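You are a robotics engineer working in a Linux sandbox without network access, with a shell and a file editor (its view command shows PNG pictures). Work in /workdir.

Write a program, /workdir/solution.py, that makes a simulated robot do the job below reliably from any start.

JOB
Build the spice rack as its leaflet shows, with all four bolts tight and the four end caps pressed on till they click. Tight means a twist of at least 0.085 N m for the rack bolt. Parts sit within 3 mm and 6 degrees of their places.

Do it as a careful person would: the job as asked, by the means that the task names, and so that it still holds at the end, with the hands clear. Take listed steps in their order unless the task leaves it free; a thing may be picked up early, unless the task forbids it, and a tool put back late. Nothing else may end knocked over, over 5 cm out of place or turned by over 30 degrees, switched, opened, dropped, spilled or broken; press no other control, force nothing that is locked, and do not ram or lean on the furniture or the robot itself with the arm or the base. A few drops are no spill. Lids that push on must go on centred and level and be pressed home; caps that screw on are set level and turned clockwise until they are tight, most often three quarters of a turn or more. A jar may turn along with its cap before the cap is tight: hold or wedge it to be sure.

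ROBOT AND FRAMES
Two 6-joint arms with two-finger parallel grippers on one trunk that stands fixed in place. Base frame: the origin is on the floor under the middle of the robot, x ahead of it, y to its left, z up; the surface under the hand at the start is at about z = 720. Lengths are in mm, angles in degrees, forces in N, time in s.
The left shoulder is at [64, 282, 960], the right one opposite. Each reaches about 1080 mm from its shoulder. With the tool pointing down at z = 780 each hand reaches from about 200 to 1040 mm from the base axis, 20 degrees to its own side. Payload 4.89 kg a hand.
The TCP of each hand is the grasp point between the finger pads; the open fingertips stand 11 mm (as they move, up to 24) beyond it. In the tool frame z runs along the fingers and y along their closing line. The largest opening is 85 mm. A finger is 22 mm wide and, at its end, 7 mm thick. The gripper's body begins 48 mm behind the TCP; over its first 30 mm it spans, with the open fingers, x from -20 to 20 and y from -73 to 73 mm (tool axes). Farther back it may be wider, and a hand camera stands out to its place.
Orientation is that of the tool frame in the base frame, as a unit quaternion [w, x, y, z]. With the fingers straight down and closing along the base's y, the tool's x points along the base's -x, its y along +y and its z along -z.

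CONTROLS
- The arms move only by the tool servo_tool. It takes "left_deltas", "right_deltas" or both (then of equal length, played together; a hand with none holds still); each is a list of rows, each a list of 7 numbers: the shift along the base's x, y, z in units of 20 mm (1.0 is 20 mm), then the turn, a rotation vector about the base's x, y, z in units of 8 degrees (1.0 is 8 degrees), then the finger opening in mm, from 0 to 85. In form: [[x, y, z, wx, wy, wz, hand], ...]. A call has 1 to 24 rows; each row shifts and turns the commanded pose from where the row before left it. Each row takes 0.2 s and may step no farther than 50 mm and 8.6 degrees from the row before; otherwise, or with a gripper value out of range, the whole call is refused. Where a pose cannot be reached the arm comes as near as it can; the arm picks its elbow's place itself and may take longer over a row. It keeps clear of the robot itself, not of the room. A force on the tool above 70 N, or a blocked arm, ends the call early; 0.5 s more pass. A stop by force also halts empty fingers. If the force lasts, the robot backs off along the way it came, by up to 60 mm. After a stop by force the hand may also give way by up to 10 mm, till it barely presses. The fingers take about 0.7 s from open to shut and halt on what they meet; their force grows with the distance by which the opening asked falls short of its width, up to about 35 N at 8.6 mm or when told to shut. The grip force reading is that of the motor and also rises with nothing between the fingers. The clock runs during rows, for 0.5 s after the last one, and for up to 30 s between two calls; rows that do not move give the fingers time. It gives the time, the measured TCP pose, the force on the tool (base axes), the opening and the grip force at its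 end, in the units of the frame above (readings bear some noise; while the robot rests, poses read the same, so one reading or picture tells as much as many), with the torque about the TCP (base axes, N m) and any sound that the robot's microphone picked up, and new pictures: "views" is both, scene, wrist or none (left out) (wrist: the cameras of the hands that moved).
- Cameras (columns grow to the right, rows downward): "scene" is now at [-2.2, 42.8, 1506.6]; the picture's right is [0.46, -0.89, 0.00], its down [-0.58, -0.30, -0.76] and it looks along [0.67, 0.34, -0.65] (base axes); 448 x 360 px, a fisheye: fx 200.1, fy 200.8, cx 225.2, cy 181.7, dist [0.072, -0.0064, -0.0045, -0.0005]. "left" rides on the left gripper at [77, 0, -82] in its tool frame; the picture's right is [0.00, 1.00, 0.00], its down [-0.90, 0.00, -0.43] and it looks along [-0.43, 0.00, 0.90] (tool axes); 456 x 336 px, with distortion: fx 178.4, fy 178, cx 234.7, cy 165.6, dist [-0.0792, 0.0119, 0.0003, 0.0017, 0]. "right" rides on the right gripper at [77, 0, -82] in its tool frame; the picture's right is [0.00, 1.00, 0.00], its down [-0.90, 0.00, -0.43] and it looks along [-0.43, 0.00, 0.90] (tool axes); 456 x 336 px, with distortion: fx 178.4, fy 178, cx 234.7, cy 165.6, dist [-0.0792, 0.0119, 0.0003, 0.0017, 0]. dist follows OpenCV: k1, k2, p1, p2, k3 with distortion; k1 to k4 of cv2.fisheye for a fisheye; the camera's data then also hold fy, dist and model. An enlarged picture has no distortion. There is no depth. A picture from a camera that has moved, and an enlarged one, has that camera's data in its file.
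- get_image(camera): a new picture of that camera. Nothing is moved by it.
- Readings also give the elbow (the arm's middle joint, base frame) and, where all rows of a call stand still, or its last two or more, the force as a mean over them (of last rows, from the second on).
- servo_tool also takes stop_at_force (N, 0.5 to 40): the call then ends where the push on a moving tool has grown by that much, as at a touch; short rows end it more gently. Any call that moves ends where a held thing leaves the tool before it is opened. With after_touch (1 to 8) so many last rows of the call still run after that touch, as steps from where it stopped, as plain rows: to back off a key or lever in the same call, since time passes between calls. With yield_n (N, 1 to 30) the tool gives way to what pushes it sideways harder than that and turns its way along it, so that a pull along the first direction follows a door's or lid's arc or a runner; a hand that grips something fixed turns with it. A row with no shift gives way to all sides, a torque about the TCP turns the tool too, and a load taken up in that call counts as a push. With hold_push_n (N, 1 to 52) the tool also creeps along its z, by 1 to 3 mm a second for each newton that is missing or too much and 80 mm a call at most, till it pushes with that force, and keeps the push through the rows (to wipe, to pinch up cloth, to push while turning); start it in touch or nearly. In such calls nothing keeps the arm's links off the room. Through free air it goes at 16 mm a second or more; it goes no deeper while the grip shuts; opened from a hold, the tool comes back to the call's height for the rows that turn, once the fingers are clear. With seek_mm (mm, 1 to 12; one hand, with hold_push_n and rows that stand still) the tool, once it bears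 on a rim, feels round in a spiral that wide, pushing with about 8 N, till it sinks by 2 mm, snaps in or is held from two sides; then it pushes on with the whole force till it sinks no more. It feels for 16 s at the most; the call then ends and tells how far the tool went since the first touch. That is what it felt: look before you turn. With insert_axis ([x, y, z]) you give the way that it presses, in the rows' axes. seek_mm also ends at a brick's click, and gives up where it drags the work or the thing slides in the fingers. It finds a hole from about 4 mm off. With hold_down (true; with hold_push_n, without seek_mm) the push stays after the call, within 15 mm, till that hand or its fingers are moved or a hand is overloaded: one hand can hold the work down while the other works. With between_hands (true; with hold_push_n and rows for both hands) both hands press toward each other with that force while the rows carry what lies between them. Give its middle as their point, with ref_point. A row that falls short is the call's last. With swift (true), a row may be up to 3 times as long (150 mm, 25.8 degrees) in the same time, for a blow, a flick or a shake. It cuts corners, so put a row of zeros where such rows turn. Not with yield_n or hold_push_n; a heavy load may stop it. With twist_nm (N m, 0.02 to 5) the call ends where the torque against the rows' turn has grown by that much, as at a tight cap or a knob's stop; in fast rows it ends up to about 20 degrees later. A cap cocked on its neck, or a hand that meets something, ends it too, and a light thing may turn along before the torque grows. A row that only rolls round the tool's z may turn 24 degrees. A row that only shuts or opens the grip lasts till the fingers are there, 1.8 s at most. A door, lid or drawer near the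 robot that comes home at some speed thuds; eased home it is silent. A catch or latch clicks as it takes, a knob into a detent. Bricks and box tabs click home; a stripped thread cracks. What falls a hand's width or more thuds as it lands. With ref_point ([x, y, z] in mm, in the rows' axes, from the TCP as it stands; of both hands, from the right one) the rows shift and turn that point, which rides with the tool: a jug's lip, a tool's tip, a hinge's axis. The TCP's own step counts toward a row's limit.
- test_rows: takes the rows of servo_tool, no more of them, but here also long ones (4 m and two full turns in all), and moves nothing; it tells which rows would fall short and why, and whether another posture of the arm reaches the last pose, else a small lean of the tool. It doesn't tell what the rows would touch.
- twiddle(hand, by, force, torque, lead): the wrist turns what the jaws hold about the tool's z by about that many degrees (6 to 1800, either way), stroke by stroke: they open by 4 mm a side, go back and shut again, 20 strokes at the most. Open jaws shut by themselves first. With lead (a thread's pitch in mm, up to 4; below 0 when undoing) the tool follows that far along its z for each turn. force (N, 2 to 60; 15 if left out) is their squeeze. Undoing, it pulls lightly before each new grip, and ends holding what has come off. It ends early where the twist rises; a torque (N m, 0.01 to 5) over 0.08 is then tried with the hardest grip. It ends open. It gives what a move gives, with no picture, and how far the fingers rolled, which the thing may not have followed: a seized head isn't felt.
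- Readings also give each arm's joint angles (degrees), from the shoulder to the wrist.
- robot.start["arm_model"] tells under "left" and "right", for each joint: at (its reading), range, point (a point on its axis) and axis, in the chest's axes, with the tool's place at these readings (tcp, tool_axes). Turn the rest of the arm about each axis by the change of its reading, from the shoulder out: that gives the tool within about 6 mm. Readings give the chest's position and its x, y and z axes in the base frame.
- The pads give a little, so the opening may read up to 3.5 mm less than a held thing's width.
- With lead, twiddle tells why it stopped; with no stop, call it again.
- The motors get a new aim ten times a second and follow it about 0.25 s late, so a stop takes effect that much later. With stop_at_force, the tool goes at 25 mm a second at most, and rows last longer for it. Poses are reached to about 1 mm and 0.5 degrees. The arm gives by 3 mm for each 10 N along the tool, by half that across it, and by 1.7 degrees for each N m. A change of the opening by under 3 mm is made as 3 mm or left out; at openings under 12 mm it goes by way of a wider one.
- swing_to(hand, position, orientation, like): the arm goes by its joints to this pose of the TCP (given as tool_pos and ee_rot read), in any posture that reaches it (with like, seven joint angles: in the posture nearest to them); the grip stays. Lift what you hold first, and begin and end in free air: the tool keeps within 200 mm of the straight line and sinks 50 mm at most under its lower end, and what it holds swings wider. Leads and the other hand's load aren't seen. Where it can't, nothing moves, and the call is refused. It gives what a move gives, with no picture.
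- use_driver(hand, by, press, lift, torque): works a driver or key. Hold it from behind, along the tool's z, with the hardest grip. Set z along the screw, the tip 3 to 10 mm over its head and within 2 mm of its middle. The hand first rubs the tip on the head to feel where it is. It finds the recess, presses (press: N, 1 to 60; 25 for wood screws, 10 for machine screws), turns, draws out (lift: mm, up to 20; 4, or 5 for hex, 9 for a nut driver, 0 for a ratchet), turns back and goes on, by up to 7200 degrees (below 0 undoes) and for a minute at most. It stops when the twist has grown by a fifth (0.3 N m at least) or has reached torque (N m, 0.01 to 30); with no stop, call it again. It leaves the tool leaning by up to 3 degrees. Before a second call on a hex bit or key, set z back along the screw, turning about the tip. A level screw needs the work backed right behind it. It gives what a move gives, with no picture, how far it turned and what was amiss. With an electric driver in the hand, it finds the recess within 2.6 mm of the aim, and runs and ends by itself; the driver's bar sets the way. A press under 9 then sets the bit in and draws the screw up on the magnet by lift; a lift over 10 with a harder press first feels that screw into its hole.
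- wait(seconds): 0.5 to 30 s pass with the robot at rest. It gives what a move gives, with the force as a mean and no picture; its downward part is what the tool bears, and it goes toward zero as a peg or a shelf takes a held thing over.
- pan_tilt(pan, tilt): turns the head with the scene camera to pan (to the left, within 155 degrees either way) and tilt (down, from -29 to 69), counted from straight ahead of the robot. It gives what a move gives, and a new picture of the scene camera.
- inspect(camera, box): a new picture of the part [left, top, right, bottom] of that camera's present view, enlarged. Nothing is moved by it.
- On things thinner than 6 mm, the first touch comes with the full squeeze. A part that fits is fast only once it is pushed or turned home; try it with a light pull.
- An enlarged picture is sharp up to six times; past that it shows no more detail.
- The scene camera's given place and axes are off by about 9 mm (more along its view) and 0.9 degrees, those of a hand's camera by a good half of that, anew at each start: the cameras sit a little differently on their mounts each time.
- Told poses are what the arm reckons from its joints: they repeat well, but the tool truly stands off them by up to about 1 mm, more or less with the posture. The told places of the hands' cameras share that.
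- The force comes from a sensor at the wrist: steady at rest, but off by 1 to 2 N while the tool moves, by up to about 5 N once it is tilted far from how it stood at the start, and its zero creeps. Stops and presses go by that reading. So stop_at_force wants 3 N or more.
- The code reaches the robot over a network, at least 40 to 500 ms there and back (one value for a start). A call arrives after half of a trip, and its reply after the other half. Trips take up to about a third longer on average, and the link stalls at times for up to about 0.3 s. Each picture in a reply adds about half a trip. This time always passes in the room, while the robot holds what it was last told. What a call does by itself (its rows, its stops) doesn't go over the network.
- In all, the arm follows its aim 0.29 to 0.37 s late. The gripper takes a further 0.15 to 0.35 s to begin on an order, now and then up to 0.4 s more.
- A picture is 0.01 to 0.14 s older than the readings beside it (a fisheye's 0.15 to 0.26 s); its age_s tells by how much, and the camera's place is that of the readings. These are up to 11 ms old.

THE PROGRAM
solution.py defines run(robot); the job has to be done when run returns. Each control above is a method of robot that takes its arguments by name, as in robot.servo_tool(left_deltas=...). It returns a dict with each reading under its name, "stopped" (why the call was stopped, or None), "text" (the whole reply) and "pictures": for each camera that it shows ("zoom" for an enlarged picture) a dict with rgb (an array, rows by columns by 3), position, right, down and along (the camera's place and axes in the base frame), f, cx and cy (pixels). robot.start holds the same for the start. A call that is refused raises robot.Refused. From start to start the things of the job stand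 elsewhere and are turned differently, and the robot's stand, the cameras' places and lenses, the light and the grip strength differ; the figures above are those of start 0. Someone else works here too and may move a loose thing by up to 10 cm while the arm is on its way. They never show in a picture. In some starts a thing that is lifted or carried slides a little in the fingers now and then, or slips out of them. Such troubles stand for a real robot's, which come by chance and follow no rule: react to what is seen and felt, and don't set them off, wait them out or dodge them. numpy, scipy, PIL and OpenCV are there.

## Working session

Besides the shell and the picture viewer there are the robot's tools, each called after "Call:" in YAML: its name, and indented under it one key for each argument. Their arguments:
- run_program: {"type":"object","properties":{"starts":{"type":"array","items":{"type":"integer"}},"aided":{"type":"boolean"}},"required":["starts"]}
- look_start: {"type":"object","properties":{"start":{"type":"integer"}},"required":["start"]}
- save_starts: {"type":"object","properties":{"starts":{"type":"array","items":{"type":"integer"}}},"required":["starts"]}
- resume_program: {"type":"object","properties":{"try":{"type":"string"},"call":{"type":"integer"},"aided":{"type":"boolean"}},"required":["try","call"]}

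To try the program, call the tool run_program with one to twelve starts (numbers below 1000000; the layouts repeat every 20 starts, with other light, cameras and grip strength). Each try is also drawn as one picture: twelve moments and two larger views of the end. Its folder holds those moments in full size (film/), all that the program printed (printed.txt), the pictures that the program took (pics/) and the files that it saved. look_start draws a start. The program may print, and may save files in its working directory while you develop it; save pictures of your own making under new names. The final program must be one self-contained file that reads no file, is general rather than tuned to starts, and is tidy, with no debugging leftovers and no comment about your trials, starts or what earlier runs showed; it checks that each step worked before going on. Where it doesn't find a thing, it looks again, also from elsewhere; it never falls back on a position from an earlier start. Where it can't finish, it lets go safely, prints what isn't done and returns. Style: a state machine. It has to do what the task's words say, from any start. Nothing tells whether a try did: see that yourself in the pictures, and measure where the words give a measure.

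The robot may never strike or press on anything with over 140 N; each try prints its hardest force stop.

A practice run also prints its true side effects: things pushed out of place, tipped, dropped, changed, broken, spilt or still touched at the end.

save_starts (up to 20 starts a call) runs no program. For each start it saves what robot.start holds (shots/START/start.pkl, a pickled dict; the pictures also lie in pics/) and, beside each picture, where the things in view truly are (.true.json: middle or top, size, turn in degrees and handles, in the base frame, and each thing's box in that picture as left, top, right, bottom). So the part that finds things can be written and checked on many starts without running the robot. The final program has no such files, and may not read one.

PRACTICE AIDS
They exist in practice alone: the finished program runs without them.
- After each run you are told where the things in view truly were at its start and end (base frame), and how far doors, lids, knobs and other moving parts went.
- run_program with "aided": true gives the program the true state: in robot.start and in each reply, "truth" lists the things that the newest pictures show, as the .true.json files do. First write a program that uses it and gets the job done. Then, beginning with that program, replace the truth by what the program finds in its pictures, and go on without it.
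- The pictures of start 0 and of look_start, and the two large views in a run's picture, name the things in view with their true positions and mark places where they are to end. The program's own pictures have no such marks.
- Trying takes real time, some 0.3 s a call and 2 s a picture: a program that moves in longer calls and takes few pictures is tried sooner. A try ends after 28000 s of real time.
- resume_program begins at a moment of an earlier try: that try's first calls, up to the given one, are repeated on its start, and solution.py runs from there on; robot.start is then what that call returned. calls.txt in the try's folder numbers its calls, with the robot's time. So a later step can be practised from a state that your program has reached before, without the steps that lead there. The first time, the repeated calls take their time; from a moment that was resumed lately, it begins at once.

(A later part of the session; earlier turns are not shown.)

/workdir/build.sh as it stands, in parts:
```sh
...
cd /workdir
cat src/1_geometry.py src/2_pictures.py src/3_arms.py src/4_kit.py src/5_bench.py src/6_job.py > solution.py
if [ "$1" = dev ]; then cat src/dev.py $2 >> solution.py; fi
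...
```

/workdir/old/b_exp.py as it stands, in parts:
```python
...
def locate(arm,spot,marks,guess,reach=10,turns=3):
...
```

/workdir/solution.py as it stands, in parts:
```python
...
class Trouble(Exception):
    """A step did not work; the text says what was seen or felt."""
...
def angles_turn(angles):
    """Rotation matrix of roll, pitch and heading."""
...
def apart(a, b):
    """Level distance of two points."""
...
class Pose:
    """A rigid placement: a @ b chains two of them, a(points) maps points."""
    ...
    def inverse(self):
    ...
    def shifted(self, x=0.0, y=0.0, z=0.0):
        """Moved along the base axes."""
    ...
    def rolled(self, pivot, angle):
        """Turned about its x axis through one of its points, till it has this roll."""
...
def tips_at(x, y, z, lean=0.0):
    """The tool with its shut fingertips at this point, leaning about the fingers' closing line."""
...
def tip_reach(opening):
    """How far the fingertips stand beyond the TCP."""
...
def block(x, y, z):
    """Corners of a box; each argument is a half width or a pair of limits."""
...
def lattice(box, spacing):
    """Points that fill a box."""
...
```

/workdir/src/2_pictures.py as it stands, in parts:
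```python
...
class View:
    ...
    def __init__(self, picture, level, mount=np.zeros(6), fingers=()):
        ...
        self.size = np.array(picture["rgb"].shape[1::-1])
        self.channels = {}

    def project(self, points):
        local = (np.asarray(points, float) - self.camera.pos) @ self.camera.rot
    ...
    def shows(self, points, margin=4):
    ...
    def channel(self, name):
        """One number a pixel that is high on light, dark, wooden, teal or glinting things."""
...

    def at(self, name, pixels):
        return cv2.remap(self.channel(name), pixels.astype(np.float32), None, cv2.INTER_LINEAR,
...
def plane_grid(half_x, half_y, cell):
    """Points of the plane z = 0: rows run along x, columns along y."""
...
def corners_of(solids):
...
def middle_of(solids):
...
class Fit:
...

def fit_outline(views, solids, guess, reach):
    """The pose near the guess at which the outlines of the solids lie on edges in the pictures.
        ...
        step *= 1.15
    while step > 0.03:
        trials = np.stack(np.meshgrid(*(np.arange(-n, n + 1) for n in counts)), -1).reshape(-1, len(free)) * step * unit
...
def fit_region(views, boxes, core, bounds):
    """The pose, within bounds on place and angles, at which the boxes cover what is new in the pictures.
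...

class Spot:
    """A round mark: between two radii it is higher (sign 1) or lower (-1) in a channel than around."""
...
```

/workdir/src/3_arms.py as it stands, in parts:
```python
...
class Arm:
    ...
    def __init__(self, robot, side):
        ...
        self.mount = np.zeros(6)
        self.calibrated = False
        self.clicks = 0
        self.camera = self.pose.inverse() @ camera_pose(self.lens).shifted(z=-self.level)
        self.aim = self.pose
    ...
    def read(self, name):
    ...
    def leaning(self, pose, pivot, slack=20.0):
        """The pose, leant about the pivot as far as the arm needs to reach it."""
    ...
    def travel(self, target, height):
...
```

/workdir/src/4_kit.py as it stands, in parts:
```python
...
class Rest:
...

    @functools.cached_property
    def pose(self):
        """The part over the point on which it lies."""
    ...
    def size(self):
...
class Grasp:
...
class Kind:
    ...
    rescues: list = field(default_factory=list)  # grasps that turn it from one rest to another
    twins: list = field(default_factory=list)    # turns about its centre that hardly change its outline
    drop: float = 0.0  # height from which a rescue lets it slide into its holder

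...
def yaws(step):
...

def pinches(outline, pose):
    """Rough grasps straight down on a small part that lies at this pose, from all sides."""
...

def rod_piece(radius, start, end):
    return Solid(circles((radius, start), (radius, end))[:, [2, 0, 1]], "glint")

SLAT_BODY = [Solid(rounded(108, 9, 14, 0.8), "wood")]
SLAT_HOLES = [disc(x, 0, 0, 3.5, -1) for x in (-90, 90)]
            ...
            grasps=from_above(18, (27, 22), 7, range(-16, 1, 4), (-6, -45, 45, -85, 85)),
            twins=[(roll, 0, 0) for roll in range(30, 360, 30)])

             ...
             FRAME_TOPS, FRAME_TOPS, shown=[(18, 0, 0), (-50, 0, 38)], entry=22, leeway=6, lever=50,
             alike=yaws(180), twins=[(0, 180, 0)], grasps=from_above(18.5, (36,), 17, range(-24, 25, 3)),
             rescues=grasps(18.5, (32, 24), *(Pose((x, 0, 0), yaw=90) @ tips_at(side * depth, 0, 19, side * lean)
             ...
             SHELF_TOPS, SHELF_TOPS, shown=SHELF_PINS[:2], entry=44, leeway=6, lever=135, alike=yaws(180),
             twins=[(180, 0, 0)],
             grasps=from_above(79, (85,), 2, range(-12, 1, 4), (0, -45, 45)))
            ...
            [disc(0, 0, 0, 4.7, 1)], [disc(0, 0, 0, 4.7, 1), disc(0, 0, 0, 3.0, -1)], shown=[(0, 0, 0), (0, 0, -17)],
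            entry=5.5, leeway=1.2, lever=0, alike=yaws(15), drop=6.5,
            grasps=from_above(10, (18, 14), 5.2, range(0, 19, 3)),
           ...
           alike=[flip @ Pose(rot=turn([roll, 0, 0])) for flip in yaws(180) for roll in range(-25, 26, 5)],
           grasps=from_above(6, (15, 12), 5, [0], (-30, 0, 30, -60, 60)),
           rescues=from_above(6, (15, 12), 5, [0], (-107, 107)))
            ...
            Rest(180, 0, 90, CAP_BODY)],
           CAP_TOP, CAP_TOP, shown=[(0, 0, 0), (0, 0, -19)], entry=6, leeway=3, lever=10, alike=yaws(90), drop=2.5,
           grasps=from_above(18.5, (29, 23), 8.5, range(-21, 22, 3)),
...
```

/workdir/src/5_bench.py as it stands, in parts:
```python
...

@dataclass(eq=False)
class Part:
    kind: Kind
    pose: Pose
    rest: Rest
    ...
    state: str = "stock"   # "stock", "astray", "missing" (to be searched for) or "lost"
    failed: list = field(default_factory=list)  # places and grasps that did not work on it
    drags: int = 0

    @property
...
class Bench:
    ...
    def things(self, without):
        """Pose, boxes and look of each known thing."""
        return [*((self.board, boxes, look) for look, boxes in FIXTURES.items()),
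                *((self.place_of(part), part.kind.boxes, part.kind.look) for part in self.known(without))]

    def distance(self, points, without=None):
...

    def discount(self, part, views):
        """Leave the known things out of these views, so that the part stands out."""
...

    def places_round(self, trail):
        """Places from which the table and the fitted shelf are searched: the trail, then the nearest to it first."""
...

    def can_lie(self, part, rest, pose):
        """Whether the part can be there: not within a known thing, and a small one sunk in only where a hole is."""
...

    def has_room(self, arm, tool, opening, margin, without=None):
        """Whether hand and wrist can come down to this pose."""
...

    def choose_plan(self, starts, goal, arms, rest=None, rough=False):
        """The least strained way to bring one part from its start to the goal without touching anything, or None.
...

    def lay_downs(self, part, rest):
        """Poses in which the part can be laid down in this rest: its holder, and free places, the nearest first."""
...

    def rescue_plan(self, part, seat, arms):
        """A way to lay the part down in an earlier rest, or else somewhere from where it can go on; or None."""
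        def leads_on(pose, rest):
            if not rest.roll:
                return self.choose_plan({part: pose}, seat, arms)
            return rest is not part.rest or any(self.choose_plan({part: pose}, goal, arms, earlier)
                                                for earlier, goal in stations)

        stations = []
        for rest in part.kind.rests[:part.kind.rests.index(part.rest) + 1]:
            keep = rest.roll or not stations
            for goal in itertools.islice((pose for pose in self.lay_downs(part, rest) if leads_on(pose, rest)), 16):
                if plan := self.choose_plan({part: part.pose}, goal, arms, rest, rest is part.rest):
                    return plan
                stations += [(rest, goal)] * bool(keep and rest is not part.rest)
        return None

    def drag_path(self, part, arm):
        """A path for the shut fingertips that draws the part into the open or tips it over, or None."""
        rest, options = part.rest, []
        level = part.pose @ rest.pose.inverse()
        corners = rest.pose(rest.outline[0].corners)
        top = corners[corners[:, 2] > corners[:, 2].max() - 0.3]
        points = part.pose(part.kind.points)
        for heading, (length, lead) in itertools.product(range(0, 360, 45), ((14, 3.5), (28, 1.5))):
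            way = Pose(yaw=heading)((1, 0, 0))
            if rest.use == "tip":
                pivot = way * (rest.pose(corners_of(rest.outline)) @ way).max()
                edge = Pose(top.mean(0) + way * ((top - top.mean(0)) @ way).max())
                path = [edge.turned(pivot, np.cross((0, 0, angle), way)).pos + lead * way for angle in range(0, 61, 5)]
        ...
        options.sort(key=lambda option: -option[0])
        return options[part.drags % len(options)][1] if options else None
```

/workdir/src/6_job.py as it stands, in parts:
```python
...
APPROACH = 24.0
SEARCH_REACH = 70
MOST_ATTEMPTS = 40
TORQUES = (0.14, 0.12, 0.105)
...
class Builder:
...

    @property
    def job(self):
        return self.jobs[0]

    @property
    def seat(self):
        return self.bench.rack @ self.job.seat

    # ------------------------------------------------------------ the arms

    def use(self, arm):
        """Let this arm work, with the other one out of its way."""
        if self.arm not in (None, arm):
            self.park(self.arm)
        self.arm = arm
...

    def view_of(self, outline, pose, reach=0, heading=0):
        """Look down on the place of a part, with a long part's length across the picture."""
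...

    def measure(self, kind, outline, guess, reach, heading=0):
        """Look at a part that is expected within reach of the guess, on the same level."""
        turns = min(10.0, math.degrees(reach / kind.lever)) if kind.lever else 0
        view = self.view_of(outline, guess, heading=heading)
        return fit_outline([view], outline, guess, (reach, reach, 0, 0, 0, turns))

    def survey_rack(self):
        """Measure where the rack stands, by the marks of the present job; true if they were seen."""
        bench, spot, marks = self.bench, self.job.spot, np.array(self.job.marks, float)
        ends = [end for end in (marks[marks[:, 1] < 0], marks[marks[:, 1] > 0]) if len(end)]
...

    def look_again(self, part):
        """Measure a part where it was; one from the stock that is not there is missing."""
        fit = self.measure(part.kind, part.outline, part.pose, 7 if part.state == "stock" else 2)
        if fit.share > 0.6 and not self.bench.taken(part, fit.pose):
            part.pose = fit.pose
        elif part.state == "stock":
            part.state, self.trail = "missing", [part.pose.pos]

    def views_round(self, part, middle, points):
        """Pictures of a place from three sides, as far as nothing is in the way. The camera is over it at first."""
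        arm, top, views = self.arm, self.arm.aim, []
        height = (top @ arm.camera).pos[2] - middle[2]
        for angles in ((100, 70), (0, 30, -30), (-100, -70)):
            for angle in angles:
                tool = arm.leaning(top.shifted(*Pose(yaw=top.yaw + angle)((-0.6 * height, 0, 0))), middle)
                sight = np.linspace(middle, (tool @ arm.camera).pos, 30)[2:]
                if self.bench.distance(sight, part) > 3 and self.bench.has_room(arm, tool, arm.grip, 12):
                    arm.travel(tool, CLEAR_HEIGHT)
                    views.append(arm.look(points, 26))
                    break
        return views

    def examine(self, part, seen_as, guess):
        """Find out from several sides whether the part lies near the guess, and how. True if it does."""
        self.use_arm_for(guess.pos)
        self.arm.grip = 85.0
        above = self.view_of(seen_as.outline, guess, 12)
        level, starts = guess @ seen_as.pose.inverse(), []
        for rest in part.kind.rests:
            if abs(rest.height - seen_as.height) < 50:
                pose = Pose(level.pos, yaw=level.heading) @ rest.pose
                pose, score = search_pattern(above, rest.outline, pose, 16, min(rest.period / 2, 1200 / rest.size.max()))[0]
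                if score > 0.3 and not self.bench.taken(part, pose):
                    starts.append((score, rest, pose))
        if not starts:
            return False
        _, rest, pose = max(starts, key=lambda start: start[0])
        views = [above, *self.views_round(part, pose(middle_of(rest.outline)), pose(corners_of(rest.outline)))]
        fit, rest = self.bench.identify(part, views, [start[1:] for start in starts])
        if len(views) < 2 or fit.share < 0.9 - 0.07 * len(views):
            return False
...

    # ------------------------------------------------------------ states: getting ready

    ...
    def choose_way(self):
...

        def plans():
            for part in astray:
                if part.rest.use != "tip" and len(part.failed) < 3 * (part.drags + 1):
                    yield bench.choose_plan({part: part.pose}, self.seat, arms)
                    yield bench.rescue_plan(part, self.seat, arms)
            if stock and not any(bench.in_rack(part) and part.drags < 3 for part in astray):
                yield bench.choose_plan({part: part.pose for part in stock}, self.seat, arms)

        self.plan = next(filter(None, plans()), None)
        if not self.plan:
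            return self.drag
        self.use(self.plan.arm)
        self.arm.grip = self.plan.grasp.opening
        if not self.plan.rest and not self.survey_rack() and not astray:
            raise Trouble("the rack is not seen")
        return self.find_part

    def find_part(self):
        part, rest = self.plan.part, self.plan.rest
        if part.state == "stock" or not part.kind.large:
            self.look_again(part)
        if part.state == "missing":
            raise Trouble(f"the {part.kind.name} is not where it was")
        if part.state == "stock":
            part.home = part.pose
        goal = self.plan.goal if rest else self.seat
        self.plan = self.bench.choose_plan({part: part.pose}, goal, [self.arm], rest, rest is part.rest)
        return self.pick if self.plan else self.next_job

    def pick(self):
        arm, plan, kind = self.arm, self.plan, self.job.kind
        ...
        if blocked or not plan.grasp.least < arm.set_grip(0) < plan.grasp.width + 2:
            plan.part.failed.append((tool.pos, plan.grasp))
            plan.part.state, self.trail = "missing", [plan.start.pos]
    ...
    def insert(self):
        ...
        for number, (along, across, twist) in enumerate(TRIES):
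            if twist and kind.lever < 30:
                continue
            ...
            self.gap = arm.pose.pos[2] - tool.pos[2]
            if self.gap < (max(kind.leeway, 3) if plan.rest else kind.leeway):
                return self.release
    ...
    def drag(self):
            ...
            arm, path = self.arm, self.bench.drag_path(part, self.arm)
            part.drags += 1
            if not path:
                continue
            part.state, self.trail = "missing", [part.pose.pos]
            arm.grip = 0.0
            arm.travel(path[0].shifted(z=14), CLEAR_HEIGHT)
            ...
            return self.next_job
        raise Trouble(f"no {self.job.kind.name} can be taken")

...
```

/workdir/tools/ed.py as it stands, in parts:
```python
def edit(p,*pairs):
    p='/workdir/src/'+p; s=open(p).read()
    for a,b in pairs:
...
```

View /tmp/m.png

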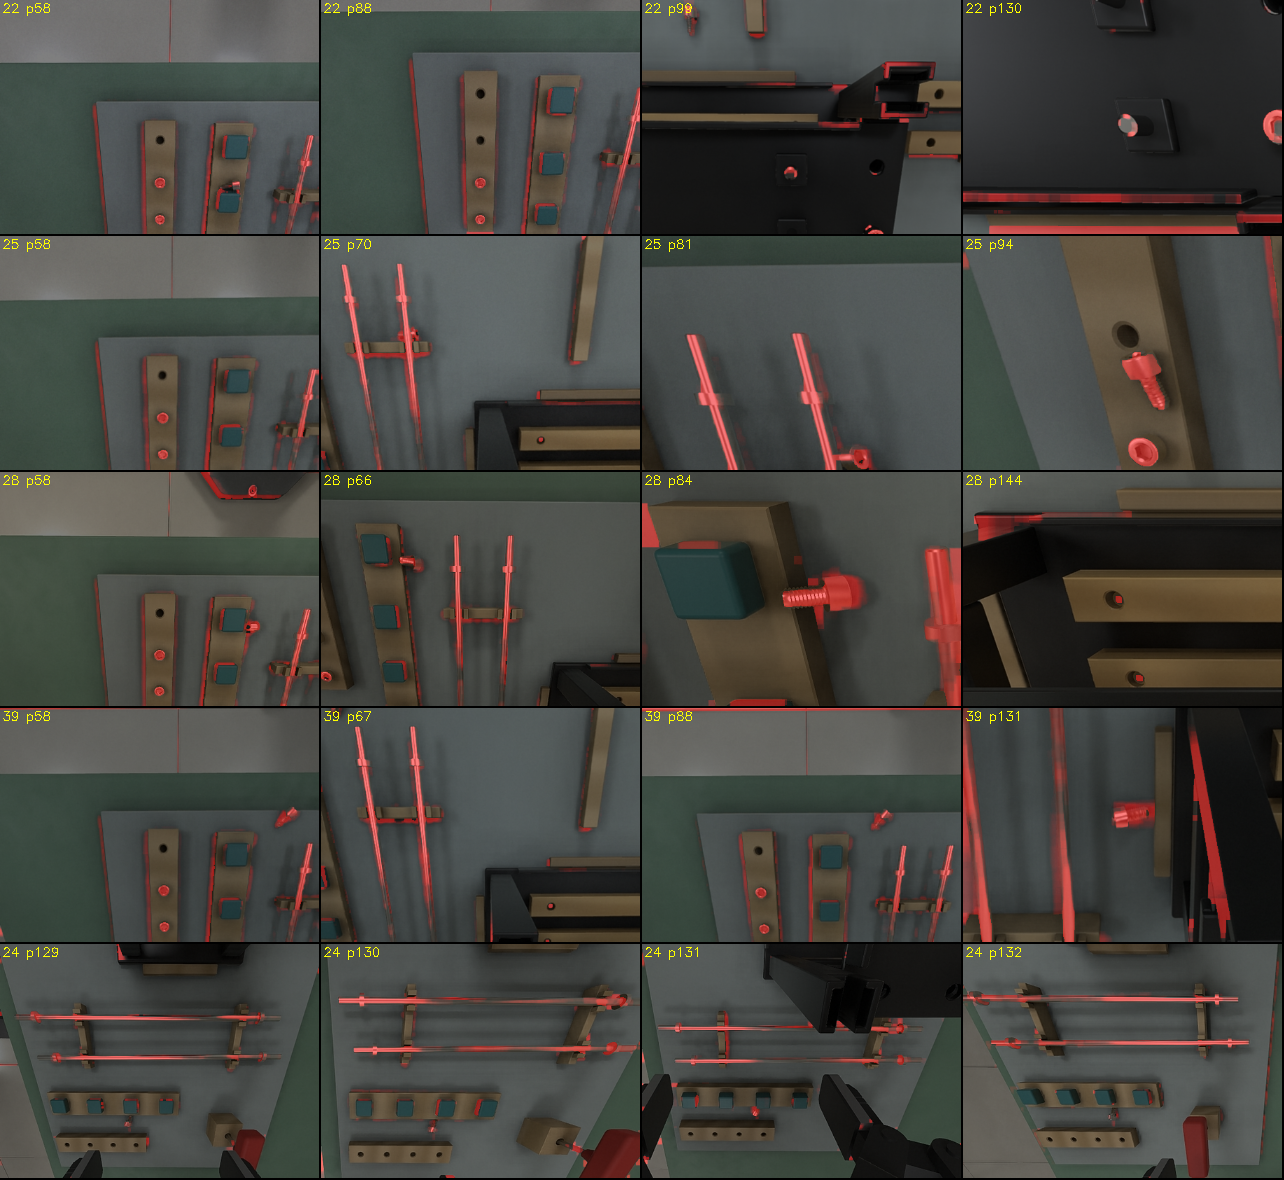

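```bash
cd /workdir && cp -r src old/src_031b && cat > /tmp/e1.py <<'E'
exec(open('/workdir/tools/ed.py').read())
def between(f,a,b):
    s=open('/workdir/src/'+f).read(); i=s.index(a); return s[i:s.index(b,i)]

edit('2_pictures.py',
(between('2_pictures.py','    def discount(self','    def at(self'),
'''    def discount(self, name, scenery, ground, tones, middle):
        """Blank out a channel on the known things that are high in it, and mark what else stands out as "new".

        scenery holds the corners and the channel of each known piece, from low to high. tones holds the channels of
        the bare board, and is renewed where points of the ground show. middle is the place that is looked at.
        """
        self.scale = self.f / np.linalg.norm(middle - self.camera.pos)
        alike, hidden = np.zeros((2, *self.size[::-1]), np.uint8)
        for corners, look in [*scenery, *((finger, name) for finger in self.fingers)]:
            hull = cv2.convexHull(np.int32(self.project(corners).round()))
            cv2.fillConvexPoly(alike, hull, int(look == name))
            cv2.fillConvexPoly(hidden, hull, 1)
        columns, rows = np.int32(self.project(ground[self.shows(ground)])).T
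        bare = hidden[rows, columns] == 0
        if bare.sum() > 30:
            tones.update({key: np.median(self.channel(key)[rows, columns][bare]) for key in tones})
        excess = (self.steel(tones) - 0.07) / 0.04 if name == "glint" else (self.channel(name) - tones[name] - 0.15) / 0.06
        known = self.morph(alike, cv2.MORPH_DILATE, 4) > 0
        self.channels["new"] = np.pad((np.clip(excess, -1, 1) * ~known)[1:-1, 1:-1], 1)
        self.channel(name)[known] = np.nan

    def morph(self, image, operation, size):
        side = 2 * round(size * self.scale / 2) + 1
        return cv2.morphologyEx(image, operation, np.ones((side, side)))

    def steel(self, tones):
        """High on narrow grey things that glint or lie on wood."""
        light, wood, teal = (cv2.GaussianBlur(self.channel(name), (0, 0), 0.8) for name in ("light", "wood", "teal"))
        ridges = self.morph(light, cv2.MORPH_CLOSE, 6) - self.morph(light, cv2.MORPH_OPEN, 6)
        grey = (wood < tones["wood"] + 0.22) & (teal < tones["teal"] + 0.18) & (light > 0.5)
        return self.morph(grey * np.maximum(ridges, 0.6 * self.morph(wood, cv2.MORPH_BLACKHAT, 11)), cv2.MORPH_OPEN, 1.5)

'''),
("        self.channels = {}\n","        self.channels = {}\n        self.scale = 1.0  # pixels a mm\n"),
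("def fit_outline(views, solids, guess, reach):","def fit_outline(views, solids, guess, reach, finest=0.03):"),
("    while step > 0.03:","    while step > finest:"),
("class Spot:",'''def find_blobs(views, middle, reach, size):
    """Points round the middle at which something new of about this size shows in most pictures, the clearest first."""
    spacing = 4 if reach > 20 else 1
    flat = plane_grid(reach, reach, spacing).reshape(-1, 1, 3)
    grid = middle + flat + np.arange(-min(reach, 30), min(2 * reach, 170), spacing)[:, None] * (0, 0, 1)
    votes = []
    for view in views:
        view.channels["blobs"] = cv2.GaussianBlur(np.maximum(view.channel("new"), 0), (0, 0), 0.3 * size * view.scale)
        votes.append(view.at("blobs", view.project(grid)) * view.shows(grid))
    scores = (np.sort(votes, 0)[-3:].min(0) + np.mean(votes, 0)).ravel() / 2
    points, scores = grid.reshape(-1, 3)[scores > 0.2], scores[scores > 0.2]
    while len(points):
        best = points[scores.argmax()]
        yield best
        others = np.linalg.norm((points - best) * (1, 1, 0.4), axis=1) > 1.5 * size
        points, scores = points[others], scores[others]


class Spot:'''))

edit('3_arms.py',
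("        self.calibrated = False\n","        self.calibrated = False\n        self.tones = {\"dark\": -0.8, \"wood\": 0.0, \"teal\": 0.0}  # of the bare board in this camera\n"))

edit('4_kit.py',
(between('4_kit.py','    @functools.cached_property\n    def size','\n@dataclass(eq=False)\nclass Grasp'),''),
("    twins: list = field(default_factory=list)    # turns about its centre that hardly change its outline\n",
 "    twins: list = field(default_factory=list)    # roll, pitch and heading by which it may be mistaken from afar\n"
 "    pins: list = field(default_factory=list)     # boxes of the steel pins that stand on it\n"),
('''    @property
    def large(self):
        return self.look in ("wood", "dark")
''','''    @property
    def small(self):
        return self.lever < 30
'''),
(between('4_kit.py','def pinches(','def rod_piece'),
'''def pinches(kind, pose):
    """Rough grasps from all sides on a small part that lies at this pose, the surest first."""
    corners, core, found = pose(corners_of(kind.rests[1].outline)), pose(kind.core), []
    for turned, lean in itertools.product(yaws(15), (0, 20, 40)):
        local = turned.inverse()(corners)
        low, high = local.min(0), local.max(0)
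        (x, y, _), width = (low + high) / 2, high[1] - low[1]
        for shift, z in itertools.product(range(-15, 16, 3), (low[2] + 1, high[2] - 7)):
            tool = turned @ tips_at(x + shift, y, z + 11 * math.sin(math.radians(lean)), lean)
            across, _, depth = tool.inverse()(core).T
            if (covered := np.mean((abs(across) < 11) & (depth < tip_reach(0)))) > 0.2:
                cost = 50 - 25 * covered + width + 0.3 * (lean + abs(shift))
                found.append(Grasp(pose.inverse() @ tool, width, width + 3.5, cost, rough=True))
    return sorted(found, key=lambda grasp: grasp.cost)


def attitudes(period):
    """All ways in which a small part may lie, roughly; upright, it looks the same after a turn by the period."""
    return [(roll, 0, heading) for roll in (0, 50, 85, 120, 180) for heading in range(0, 360 if roll % 180 else period, 30)]


'''),
("twins=[(roll, 0, 0) for roll in range(30, 360, 30)])","twins=ROLLS)"),
("SLAT_BODY = [","ROLLS = [(roll, 0, 0) for roll in range(0, 360, 30)]\nSLAT_BODY = ["),
("twins=[(0, 180, 0)]","twins=[(0, 0, 0), (0, 180, 0)]"),
("twins=[(180, 0, 0)],","twins=[(0, 0, 0), (180, 0, 0)], pins=[block(3, 3, (-15, 0)) + pin for pin in SHELF_PINS],"),
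("alike=yaws(15), drop=6.5,","alike=yaws(15), twins=attitudes(1), drop=6.5,"),
("alike=yaws(90), drop=2.5,","alike=yaws(90), twins=attitudes(90), drop=2.5,"),
("           grasps=from_above(6, (15, 12), 5, [0], (-30","           twins=ROLLS, grasps=from_above(6, (15, 12), 5, [0], (-30"),
)

edit('5_bench.py',
("    failed: list = field(default_factory=list)  # places and grasps that did not work on it\n    drags: int = 0\n",
 "    failed: list = field(default_factory=list)  # poses of the tool that did not get hold of it\n    shifts: int = 0        # how often it was to be drawn or put aside\n"),
(between('5_bench.py','    @property\n    def outline','\n\n@dataclass\nclass Plan'),
'''    @property
    def lying(self):
        """The part over the point on which it lies; a small one at its present slant."""
        if not self.kind.small:
            return self.rest.pose
        pose = Pose(rot=angles_turn(self.pose.angles * (1, 1, 0)))
        x, y, _ = pose(self.kind.centre)
        return pose.shifted(-x, -y, -pose(corners_of(self.kind.rests[1].outline))[:, 2].min())

    def failures(self, tool):
        """How much speaks against taking it with the tool at this pose."""
        changes = [other.inverse() @ tool for other in self.failed]
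        return sum(1 + (np.linalg.norm(change.pos) < 20) * (1 + (np.trace(change.rot) > 2.9)) for change in changes)
'''),
('''        return [*((self.board, boxes, look) for look, boxes in FIXTURES.items()),
                *((self.place_of(part), part.kind.boxes, part.kind.look) for part in self.known(without))]
''','''        parts = self.known(without)
        return [*((self.board, boxes, look) for look, boxes in FIXTURES.items()),
                *((self.place_of(part), part.kind.boxes, part.kind.look) for part in parts),
                *((self.place_of(part), part.kind.pins, "glint") for part in parts if part.kind.pins)]
'''),
(between('5_bench.py','    def discount(self','    def places_round'),''),
(between('5_bench.py','    def can_lie(self','    def has_room'),
'''    def locate(self, part, views, tones, middle, reach):
        """Where within reach of the middle something new shows that may be the part: poses of its centre."""
        kind = part.kind
        scenery = [(pose(box), look) for pose, boxes, look in self.things(part) for box in boxes if look != "plain"]
        scenery.sort(key=lambda piece: piece[0][:, 2].max())
        for view in views:
            view.discount(kind.look, scenery, self.board(lattice(BOARD * (1, 1, 0), 6)), tones, middle)
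        if len(views) < 2:
            return []
        if kind.small:
            points = itertools.islice(find_blobs(views, middle, reach, kind.grasps[0].width), 20)
            return [Pose(point) for point in points if -2 < self.distance([point], part) < 18][:3]
        boxes = [box + 3 * np.sign(box - box.mean(0)) * (kind is ROD) for box in kind.boxes]
        bounds = [*((v - reach, v + reach) for v in middle[:2]), (-10, 210), (-20, 200), (-50, 50), (-200, 200)]
        region = fit_region(views, boxes - kind.centre, kind.core - kind.centre, bounds)
        return [region.pose] if region.share > 0.1 else []

    def identify(self, part, views, centre):
        """The best fit of the part to these views, of the ways in which it may lie round its centre, with its rest."""
        kind, fits = part.kind, []
        holes = [other.home.pos for other in self.parts if other.kind is kind]
        sunk = kind.small and (centre.pos[2] > 120 or any(np.linalg.norm(hole - centre.pos) < 14 for hole in holes))
        for twin in kind.twins:
            pose = centre @ Pose(rot=angles_turn(twin)) @ Pose(-kind.centre)
            rest = min(reversed(kind.rests), key=lambda rest: abs(rest.roll - pose.angles[0]))
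            ways = [(rest, rest.outline)] * (rest.use != "held" and abs(rest.roll - pose.angles[0]) < 50)
            ways += [(kind.rests[0], kind.rests[1].outline[:1])] * (sunk and not rest.roll)
            fits += [(fit_outline(views, outline, pose, (4.5, 4.5, 4.5, 0, 0, 0), 0.6), rest, outline)
                     for rest, outline in ways]
        fits = [(fit_outline(views, outline, fit.pose, 2 if kind.small else 5), rest)
                for fit, rest, outline in sorted(fits, key=lambda result: -result[0].score)[:6]]
        return max(fits, key=lambda result: result[0].score, default=(Fit(centre), None))

    def lay_on_ground(self, part, pose, rest):
        """Note that the part lies astray at about this pose, which is lifted a little out of what is under it."""
        if part.kind in (SLAT, ROD):
            pose = pose.rolled(part.kind.centre, rest.roll)
        gap = self.distance(pose(corners_of(rest.outline)), part)
        part.pose, part.rest, part.state = pose.shifted(z=np.clip(-gap, 0, 2)), rest, "astray"

'''),
(between('5_bench.py','    def choose_plan(self','    def lay_downs'),
'''    def clear_hold(self, arm, part, holds, grasp, opening):
        """The first of these holds for which the hand has room; without one, an endless cost and None."""
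        clear = (hold for hold in holds if self.has_room(arm, hold[1] @ grasp.tool, opening, 0.3, part))
        return next(clear, (math.inf, None))

    def usable(self, part, arms, grasps):
        """The first few dozen of these grasps with which an arm can take the part where it lies."""
        def works(arm, grasp):
            return self.clear_hold(arm, part, self.holds(arm, part.kind, part.pose, grasp), grasp, grasp.opening)[1]

        grasps = sorted(grasps, key=lambda grasp: grasp.cost + 15 * part.failures(part.pose @ grasp.tool))
        return list(itertools.islice((grasp for grasp in grasps if any(works(arm, grasp) for arm in arms)), 48))

    def choose_plan(self, starts, goal, arms, grasps, rest=None):
        """The least strained way to bring one part from its start to the goal without touching anything, or None.

        The first of the arms is preferred. With a rest, the goal is not the part's seat.
        """
        kind, options = next(iter(starts)).kind, []
        for arm, grasp in itertools.product(arms, grasps):
            ends = self.holds(arm, kind, goal, grasp)
            for part, pose in starts.items() if ends else ():
                if begins := self.holds(arm, kind, pose, grasp):
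                    extra = grasp.cost + 15 * part.failures(begins[0][1] @ grasp.tool) + 1.5 * (arm is not arms[0])
                    extra += 0.002 * apart(pose.pos, goal.pos)
                    extra += 0.01 * apart((pose.pos + goal.pos) / 2, arm.links.shoulder)
                    options.append((begins[0][0] + ends[0][0] + extra, extra, arm, part, grasp, begins, ends))
        least, plan = math.inf, None
        for bound, extra, arm, part, grasp, begins, ends in sorted(options, key=lambda option: option[0]):
            if bound >= least:
                break
            start_cost, start = self.clear_hold(arm, part, begins, grasp, grasp.opening)
            goal_cost, end = self.clear_hold(arm, part, ends if start else [], grasp, grasp.width + 5)
            if start_cost + goal_cost + extra < least:
                least, plan = start_cost + goal_cost + extra, Plan(arm, part, grasp, start, end, rest)
        return plan

'''),
(between('5_bench.py','    def rescue_plan(self','    def drag_path'),
'''    def rescue_plan(self, part, seat, arms):
        """A way to lay the part down in an earlier rest, or else somewhere from where it can go on; or None."""
        kind, rests = part.kind, part.kind.rests
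        grasps = kind.grasps + kind.rescues

        def goals(rest):
            """Places from which the part gets to its seat if it is upright, or else to an earlier rest."""
            def leads_on(pose):
                if not rest.roll:
                    return self.choose_plan({part: pose}, seat, arms, kind.grasps)
                onward = (goal for earlier in rests[:rests.index(rest)] for goal in stations(earlier)[:4])
                return any(self.choose_plan({part: pose}, goal, arms, grasps) for goal in onward)

            return list(itertools.islice(filter(leads_on, itertools.islice(self.lay_downs(part, rest), 48)), 12))

        stations = functools.cache(goals)
        usable = self.usable(part, arms, grasps)
        for rest in rests[:rests.index(part.rest) + 1] if usable else ():
            for goal in stations(rest):
                if plan := self.choose_plan({part: part.pose}, goal, arms, usable, rest):
                    return plan
        usable = self.usable(part, arms, pinches(kind, part.pose)) if kind.small else []
        rest = part.rest if part.rest.use == "bare" else rests[1]
        for goal in stations(rest) if usable else ():
            if plan := self.choose_plan({part: part.pose}, goal @ rest.pose.inverse() @ part.lying, arms, usable, rest):
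                return plan
        return None

'''),
('''        rest, options = part.rest, []
        level = part.pose @ rest.pose.inverse()
        corners = rest.pose(rest.outline[0].corners)
        top = corners[corners[:, 2] > corners[:, 2].max() - 0.3]
''','''        rest, lying, options = part.rest, part.lying, []
        level = part.pose @ lying.inverse()
        corners = lying(corners_of(rest.outline if part.kind.small else rest.outline[:1]))
        top = corners[corners[:, 2] > corners[:, 2].max() - (0.8 if part.kind.small else 0.3)]
'''),
("pivot = way * (rest.pose(corners_of(rest.outline)) @ way).max()","pivot = way * (corners @ way).max()"),
("options[part.drags % len(options)]","options[part.shifts % len(options)]"),
)

edit('6_job.py',
("SEARCH_REACH = 70\n",""),
(between('6_job.py','    def view_of(self','    def survey_rack'),
'''    def measure(self, kind, outline, guess, reach, heading=0):
        """Look down on a part that is expected within reach of the guess, a long one's length across the picture."""
        corners, middle = guess(corners_of(outline)), guess(middle_of(outline))
        radius = np.linalg.norm(corners - middle, axis=1).max()
        self.overlook(middle, heading + (guess.heading + 90) * (radius > 60), 135 + 0.45 * radius)
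        turns = min(10.0, math.degrees(reach / kind.lever)) if kind.lever else 0
        return fit_outline([self.arm.look(corners, 14)], outline, guess, (reach, reach, 0, 0, 0, turns))

'''),
(between('6_job.py','    def look_again(self','    # ------------------------------------------------------------ states: getting ready'),
'''    def look_again(self, part):
        """Measure a part of the stock in its holder; one that is not there is missing."""
        fit = self.measure(part.kind, part.kind.rests[0].outline, part.pose, 7)
        if fit.share > 0.6 and not self.bench.taken(part, fit.pose):
            part.pose = part.home = fit.pose
        else:
            part.state, self.trail = "missing", [part.pose.pos]

    def views_round(self, part, points, heading, height):
        """Pictures of these points from above and from three sides, as far as nothing is in the way."""
        middle = points.mean(0)
        self.use_arm_for(middle)
        arm, arm.grip = self.arm, 85.0
        self.overlook(middle, heading, height)
        top, views = arm.aim, [arm.look(points, 25)]
        aside = 0.6 * ((top @ arm.camera).pos[2] - middle[2])
        for angles in ((100, 70), (0, 30, -30), (-100, -70)):
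            for angle in angles:
                tool = arm.leaning(top.shifted(*Pose(yaw=top.yaw + angle)((-aside, 0, 0))), middle)
                sight = np.linspace(middle, (tool @ arm.camera).pos, 30)[2:]
                clear = np.ptp(points) and apart(points[0], middle) > 80 or self.bench.distance(sight, part) > 3
                if clear and self.bench.has_room(arm, tool, arm.grip, 12):
                    arm.travel(tool, CLEAR_HEIGHT)
                    views.append(arm.look(points, 25))
                    break
        return views

    def scan(self, part, place):
        """Look from afar for what may be the part round this place; gives poses of its centre."""
        reach, half, height = (85, 85, 220) if part.kind.small else (120, 220, 340)
        middle = place + (0, 0, 15 if part.kind.small else 30)
        views = self.views_round(part, middle + block(half, half, 0), 0, height)
        return self.bench.locate(part, views, self.arm.tones, middle, reach)

    def examine(self, part, centre):
        """Find out from near by whether the part lies there, and how. True if it does."""
        kind, bench = part.kind, self.bench
        heading, height, reach, least = (0, 150, 14, 0.62) if kind.small else (centre.heading + 90, 240, 25, 0.55)
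        views = self.views_round(part, centre(kind.points - kind.centre), heading, height)
        for centre in bench.locate(part, views, self.arm.tones, centre.pos, reach)[:1]:
            fit, rest = bench.identify(part, views, centre)
            if fit.share > least:
                bench.lay_on_ground(part, fit.pose, rest)
                return True
        return False

    def search(self, part, count):
        """Look for a part, a small one first where it was, then at so many places round its trail. True if it is found."""
        with contextlib.suppress(OutOfReach):
            if part.kind.small and len(self.trail) == 1 and self.examine(part, Pose(part.pose(part.kind.centre))):
                return True
        tried = []
        for place in self.bench.places_round(self.trail)[:count]:
            with contextlib.suppress(OutOfReach):
                for centre in self.scan(part, place):
                    if all(apart(centre.pos, other) > 6 for other in tried):
                        tried += [centre.pos] * part.kind.small
                        if self.examine(part, centre):
                            return True
        return False

'''),
(between('6_job.py','        def plans():','    def pick(self'),
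'''        def plans():
            for part in astray:
                if (part.rest.use != "tip" or part.shifts % 2) and len(part.failed) < 3 * (part.shifts + 1):
                    yield bench.choose_plan({part: part.pose}, self.seat, arms, kind.grasps)
                    yield bench.rescue_plan(part, self.seat, arms)
            if stock and not any(bench.in_rack(part) and part.shifts < 3 for part in astray):
                yield bench.choose_plan({part: part.pose for part in stock}, self.seat, arms, kind.grasps)

        self.plan = next(filter(None, plans()), None)
        if not self.plan:
            return self.drag
        self.use(self.plan.arm)
        self.arm.grip = self.plan.grasp.opening
        if self.plan.rest:
            self.plan.part.shifts += self.plan.grasp.rough
            return self.pick
        if not self.survey_rack() and not astray:
            raise Trouble("the rack is not seen")
        return self.find_part

    def find_part(self):
        part = self.plan.part
        if part.state == "stock":
            self.look_again(part)
        if part.state == "missing":
            raise Trouble(f"the {part.kind.name} is not where it was")
        self.plan = self.bench.choose_plan({part: part.pose}, self.seat, [self.arm], part.kind.grasps)
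        return self.pick if self.plan else self.next_job

'''),
("plan.part.failed.append((tool.pos, plan.grasp))","plan.part.failed.append(tool)"),
("if twist and kind.lever < 30:","if twist and kind.small:"),
("            if self.gap < (max(kind.leeway, 3) if plan.rest else kind.leeway):","            if self.gap < (15 if plan.rest and plan.rest.use == \"bare\" else max(kind.leeway, 3 * bool(plan.rest))):"),
('''            part.drags += 1
            if not path:
                continue
            part.state, self.trail = "missing", [part.pose.pos]
''','''            part.shifts += 1
            if part.state == "astray" or path:
                part.state, self.trail = "missing", [part.pose.pos]
            if not path:
                continue
'''),
('''        raise Trouble(f"no {self.job.kind.name} can be taken")''','''        self.attempts += 8
        raise Trouble(f"no {self.job.kind.name} can be taken")'''),
)
edit('6_job.py',("clear = np.ptp(points) and apart(points[0], middle) > 80 or self","clear = not part.kind.small or height > 200 or self"))
E
python3 /tmp/e1.py && ./build.sh && python3 -m pyflakes solution.py; grep -n "large\|\.size\b\|drags\|\.outline" src/[456]*.py | cut -c1-150
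```

```text
1804 solution.py
src/4_kit.py:24:        x, y, _ = rot @ middle_of(self.outline)
src/4_kit.py:106:    corners, core, found = pose(corners_of(kind.rests[1].outline)), pose(kind.core), []
src/5_bench.py:21:        return pose.shifted(-x, -y, -pose(corners_of(self.kind.rests[1].outline))[:, 2].min())
src/5_bench.py:130:            ways = [(rest, rest.outline)] * (rest.use != "held" and abs(rest.roll - pose.angles[0]) < 50)
src/5_bench.py:131:            ways += [(kind.rests[0], kind.rests[1].outline[:1])] * (sunk and not rest.roll)
src/5_bench.py:142:        gap = self.distance(pose(corners_of(rest.outline)), part)
src/5_bench.py:256:        corners = lying(corners_of(rest.outline if part.kind.small else rest.outline[:1]))
src/6_job.py:124:        fit = self.measure(part.kind, part.kind.rests[0].outline, part.pose, 7)
python3.13: No module named pyflakes
```

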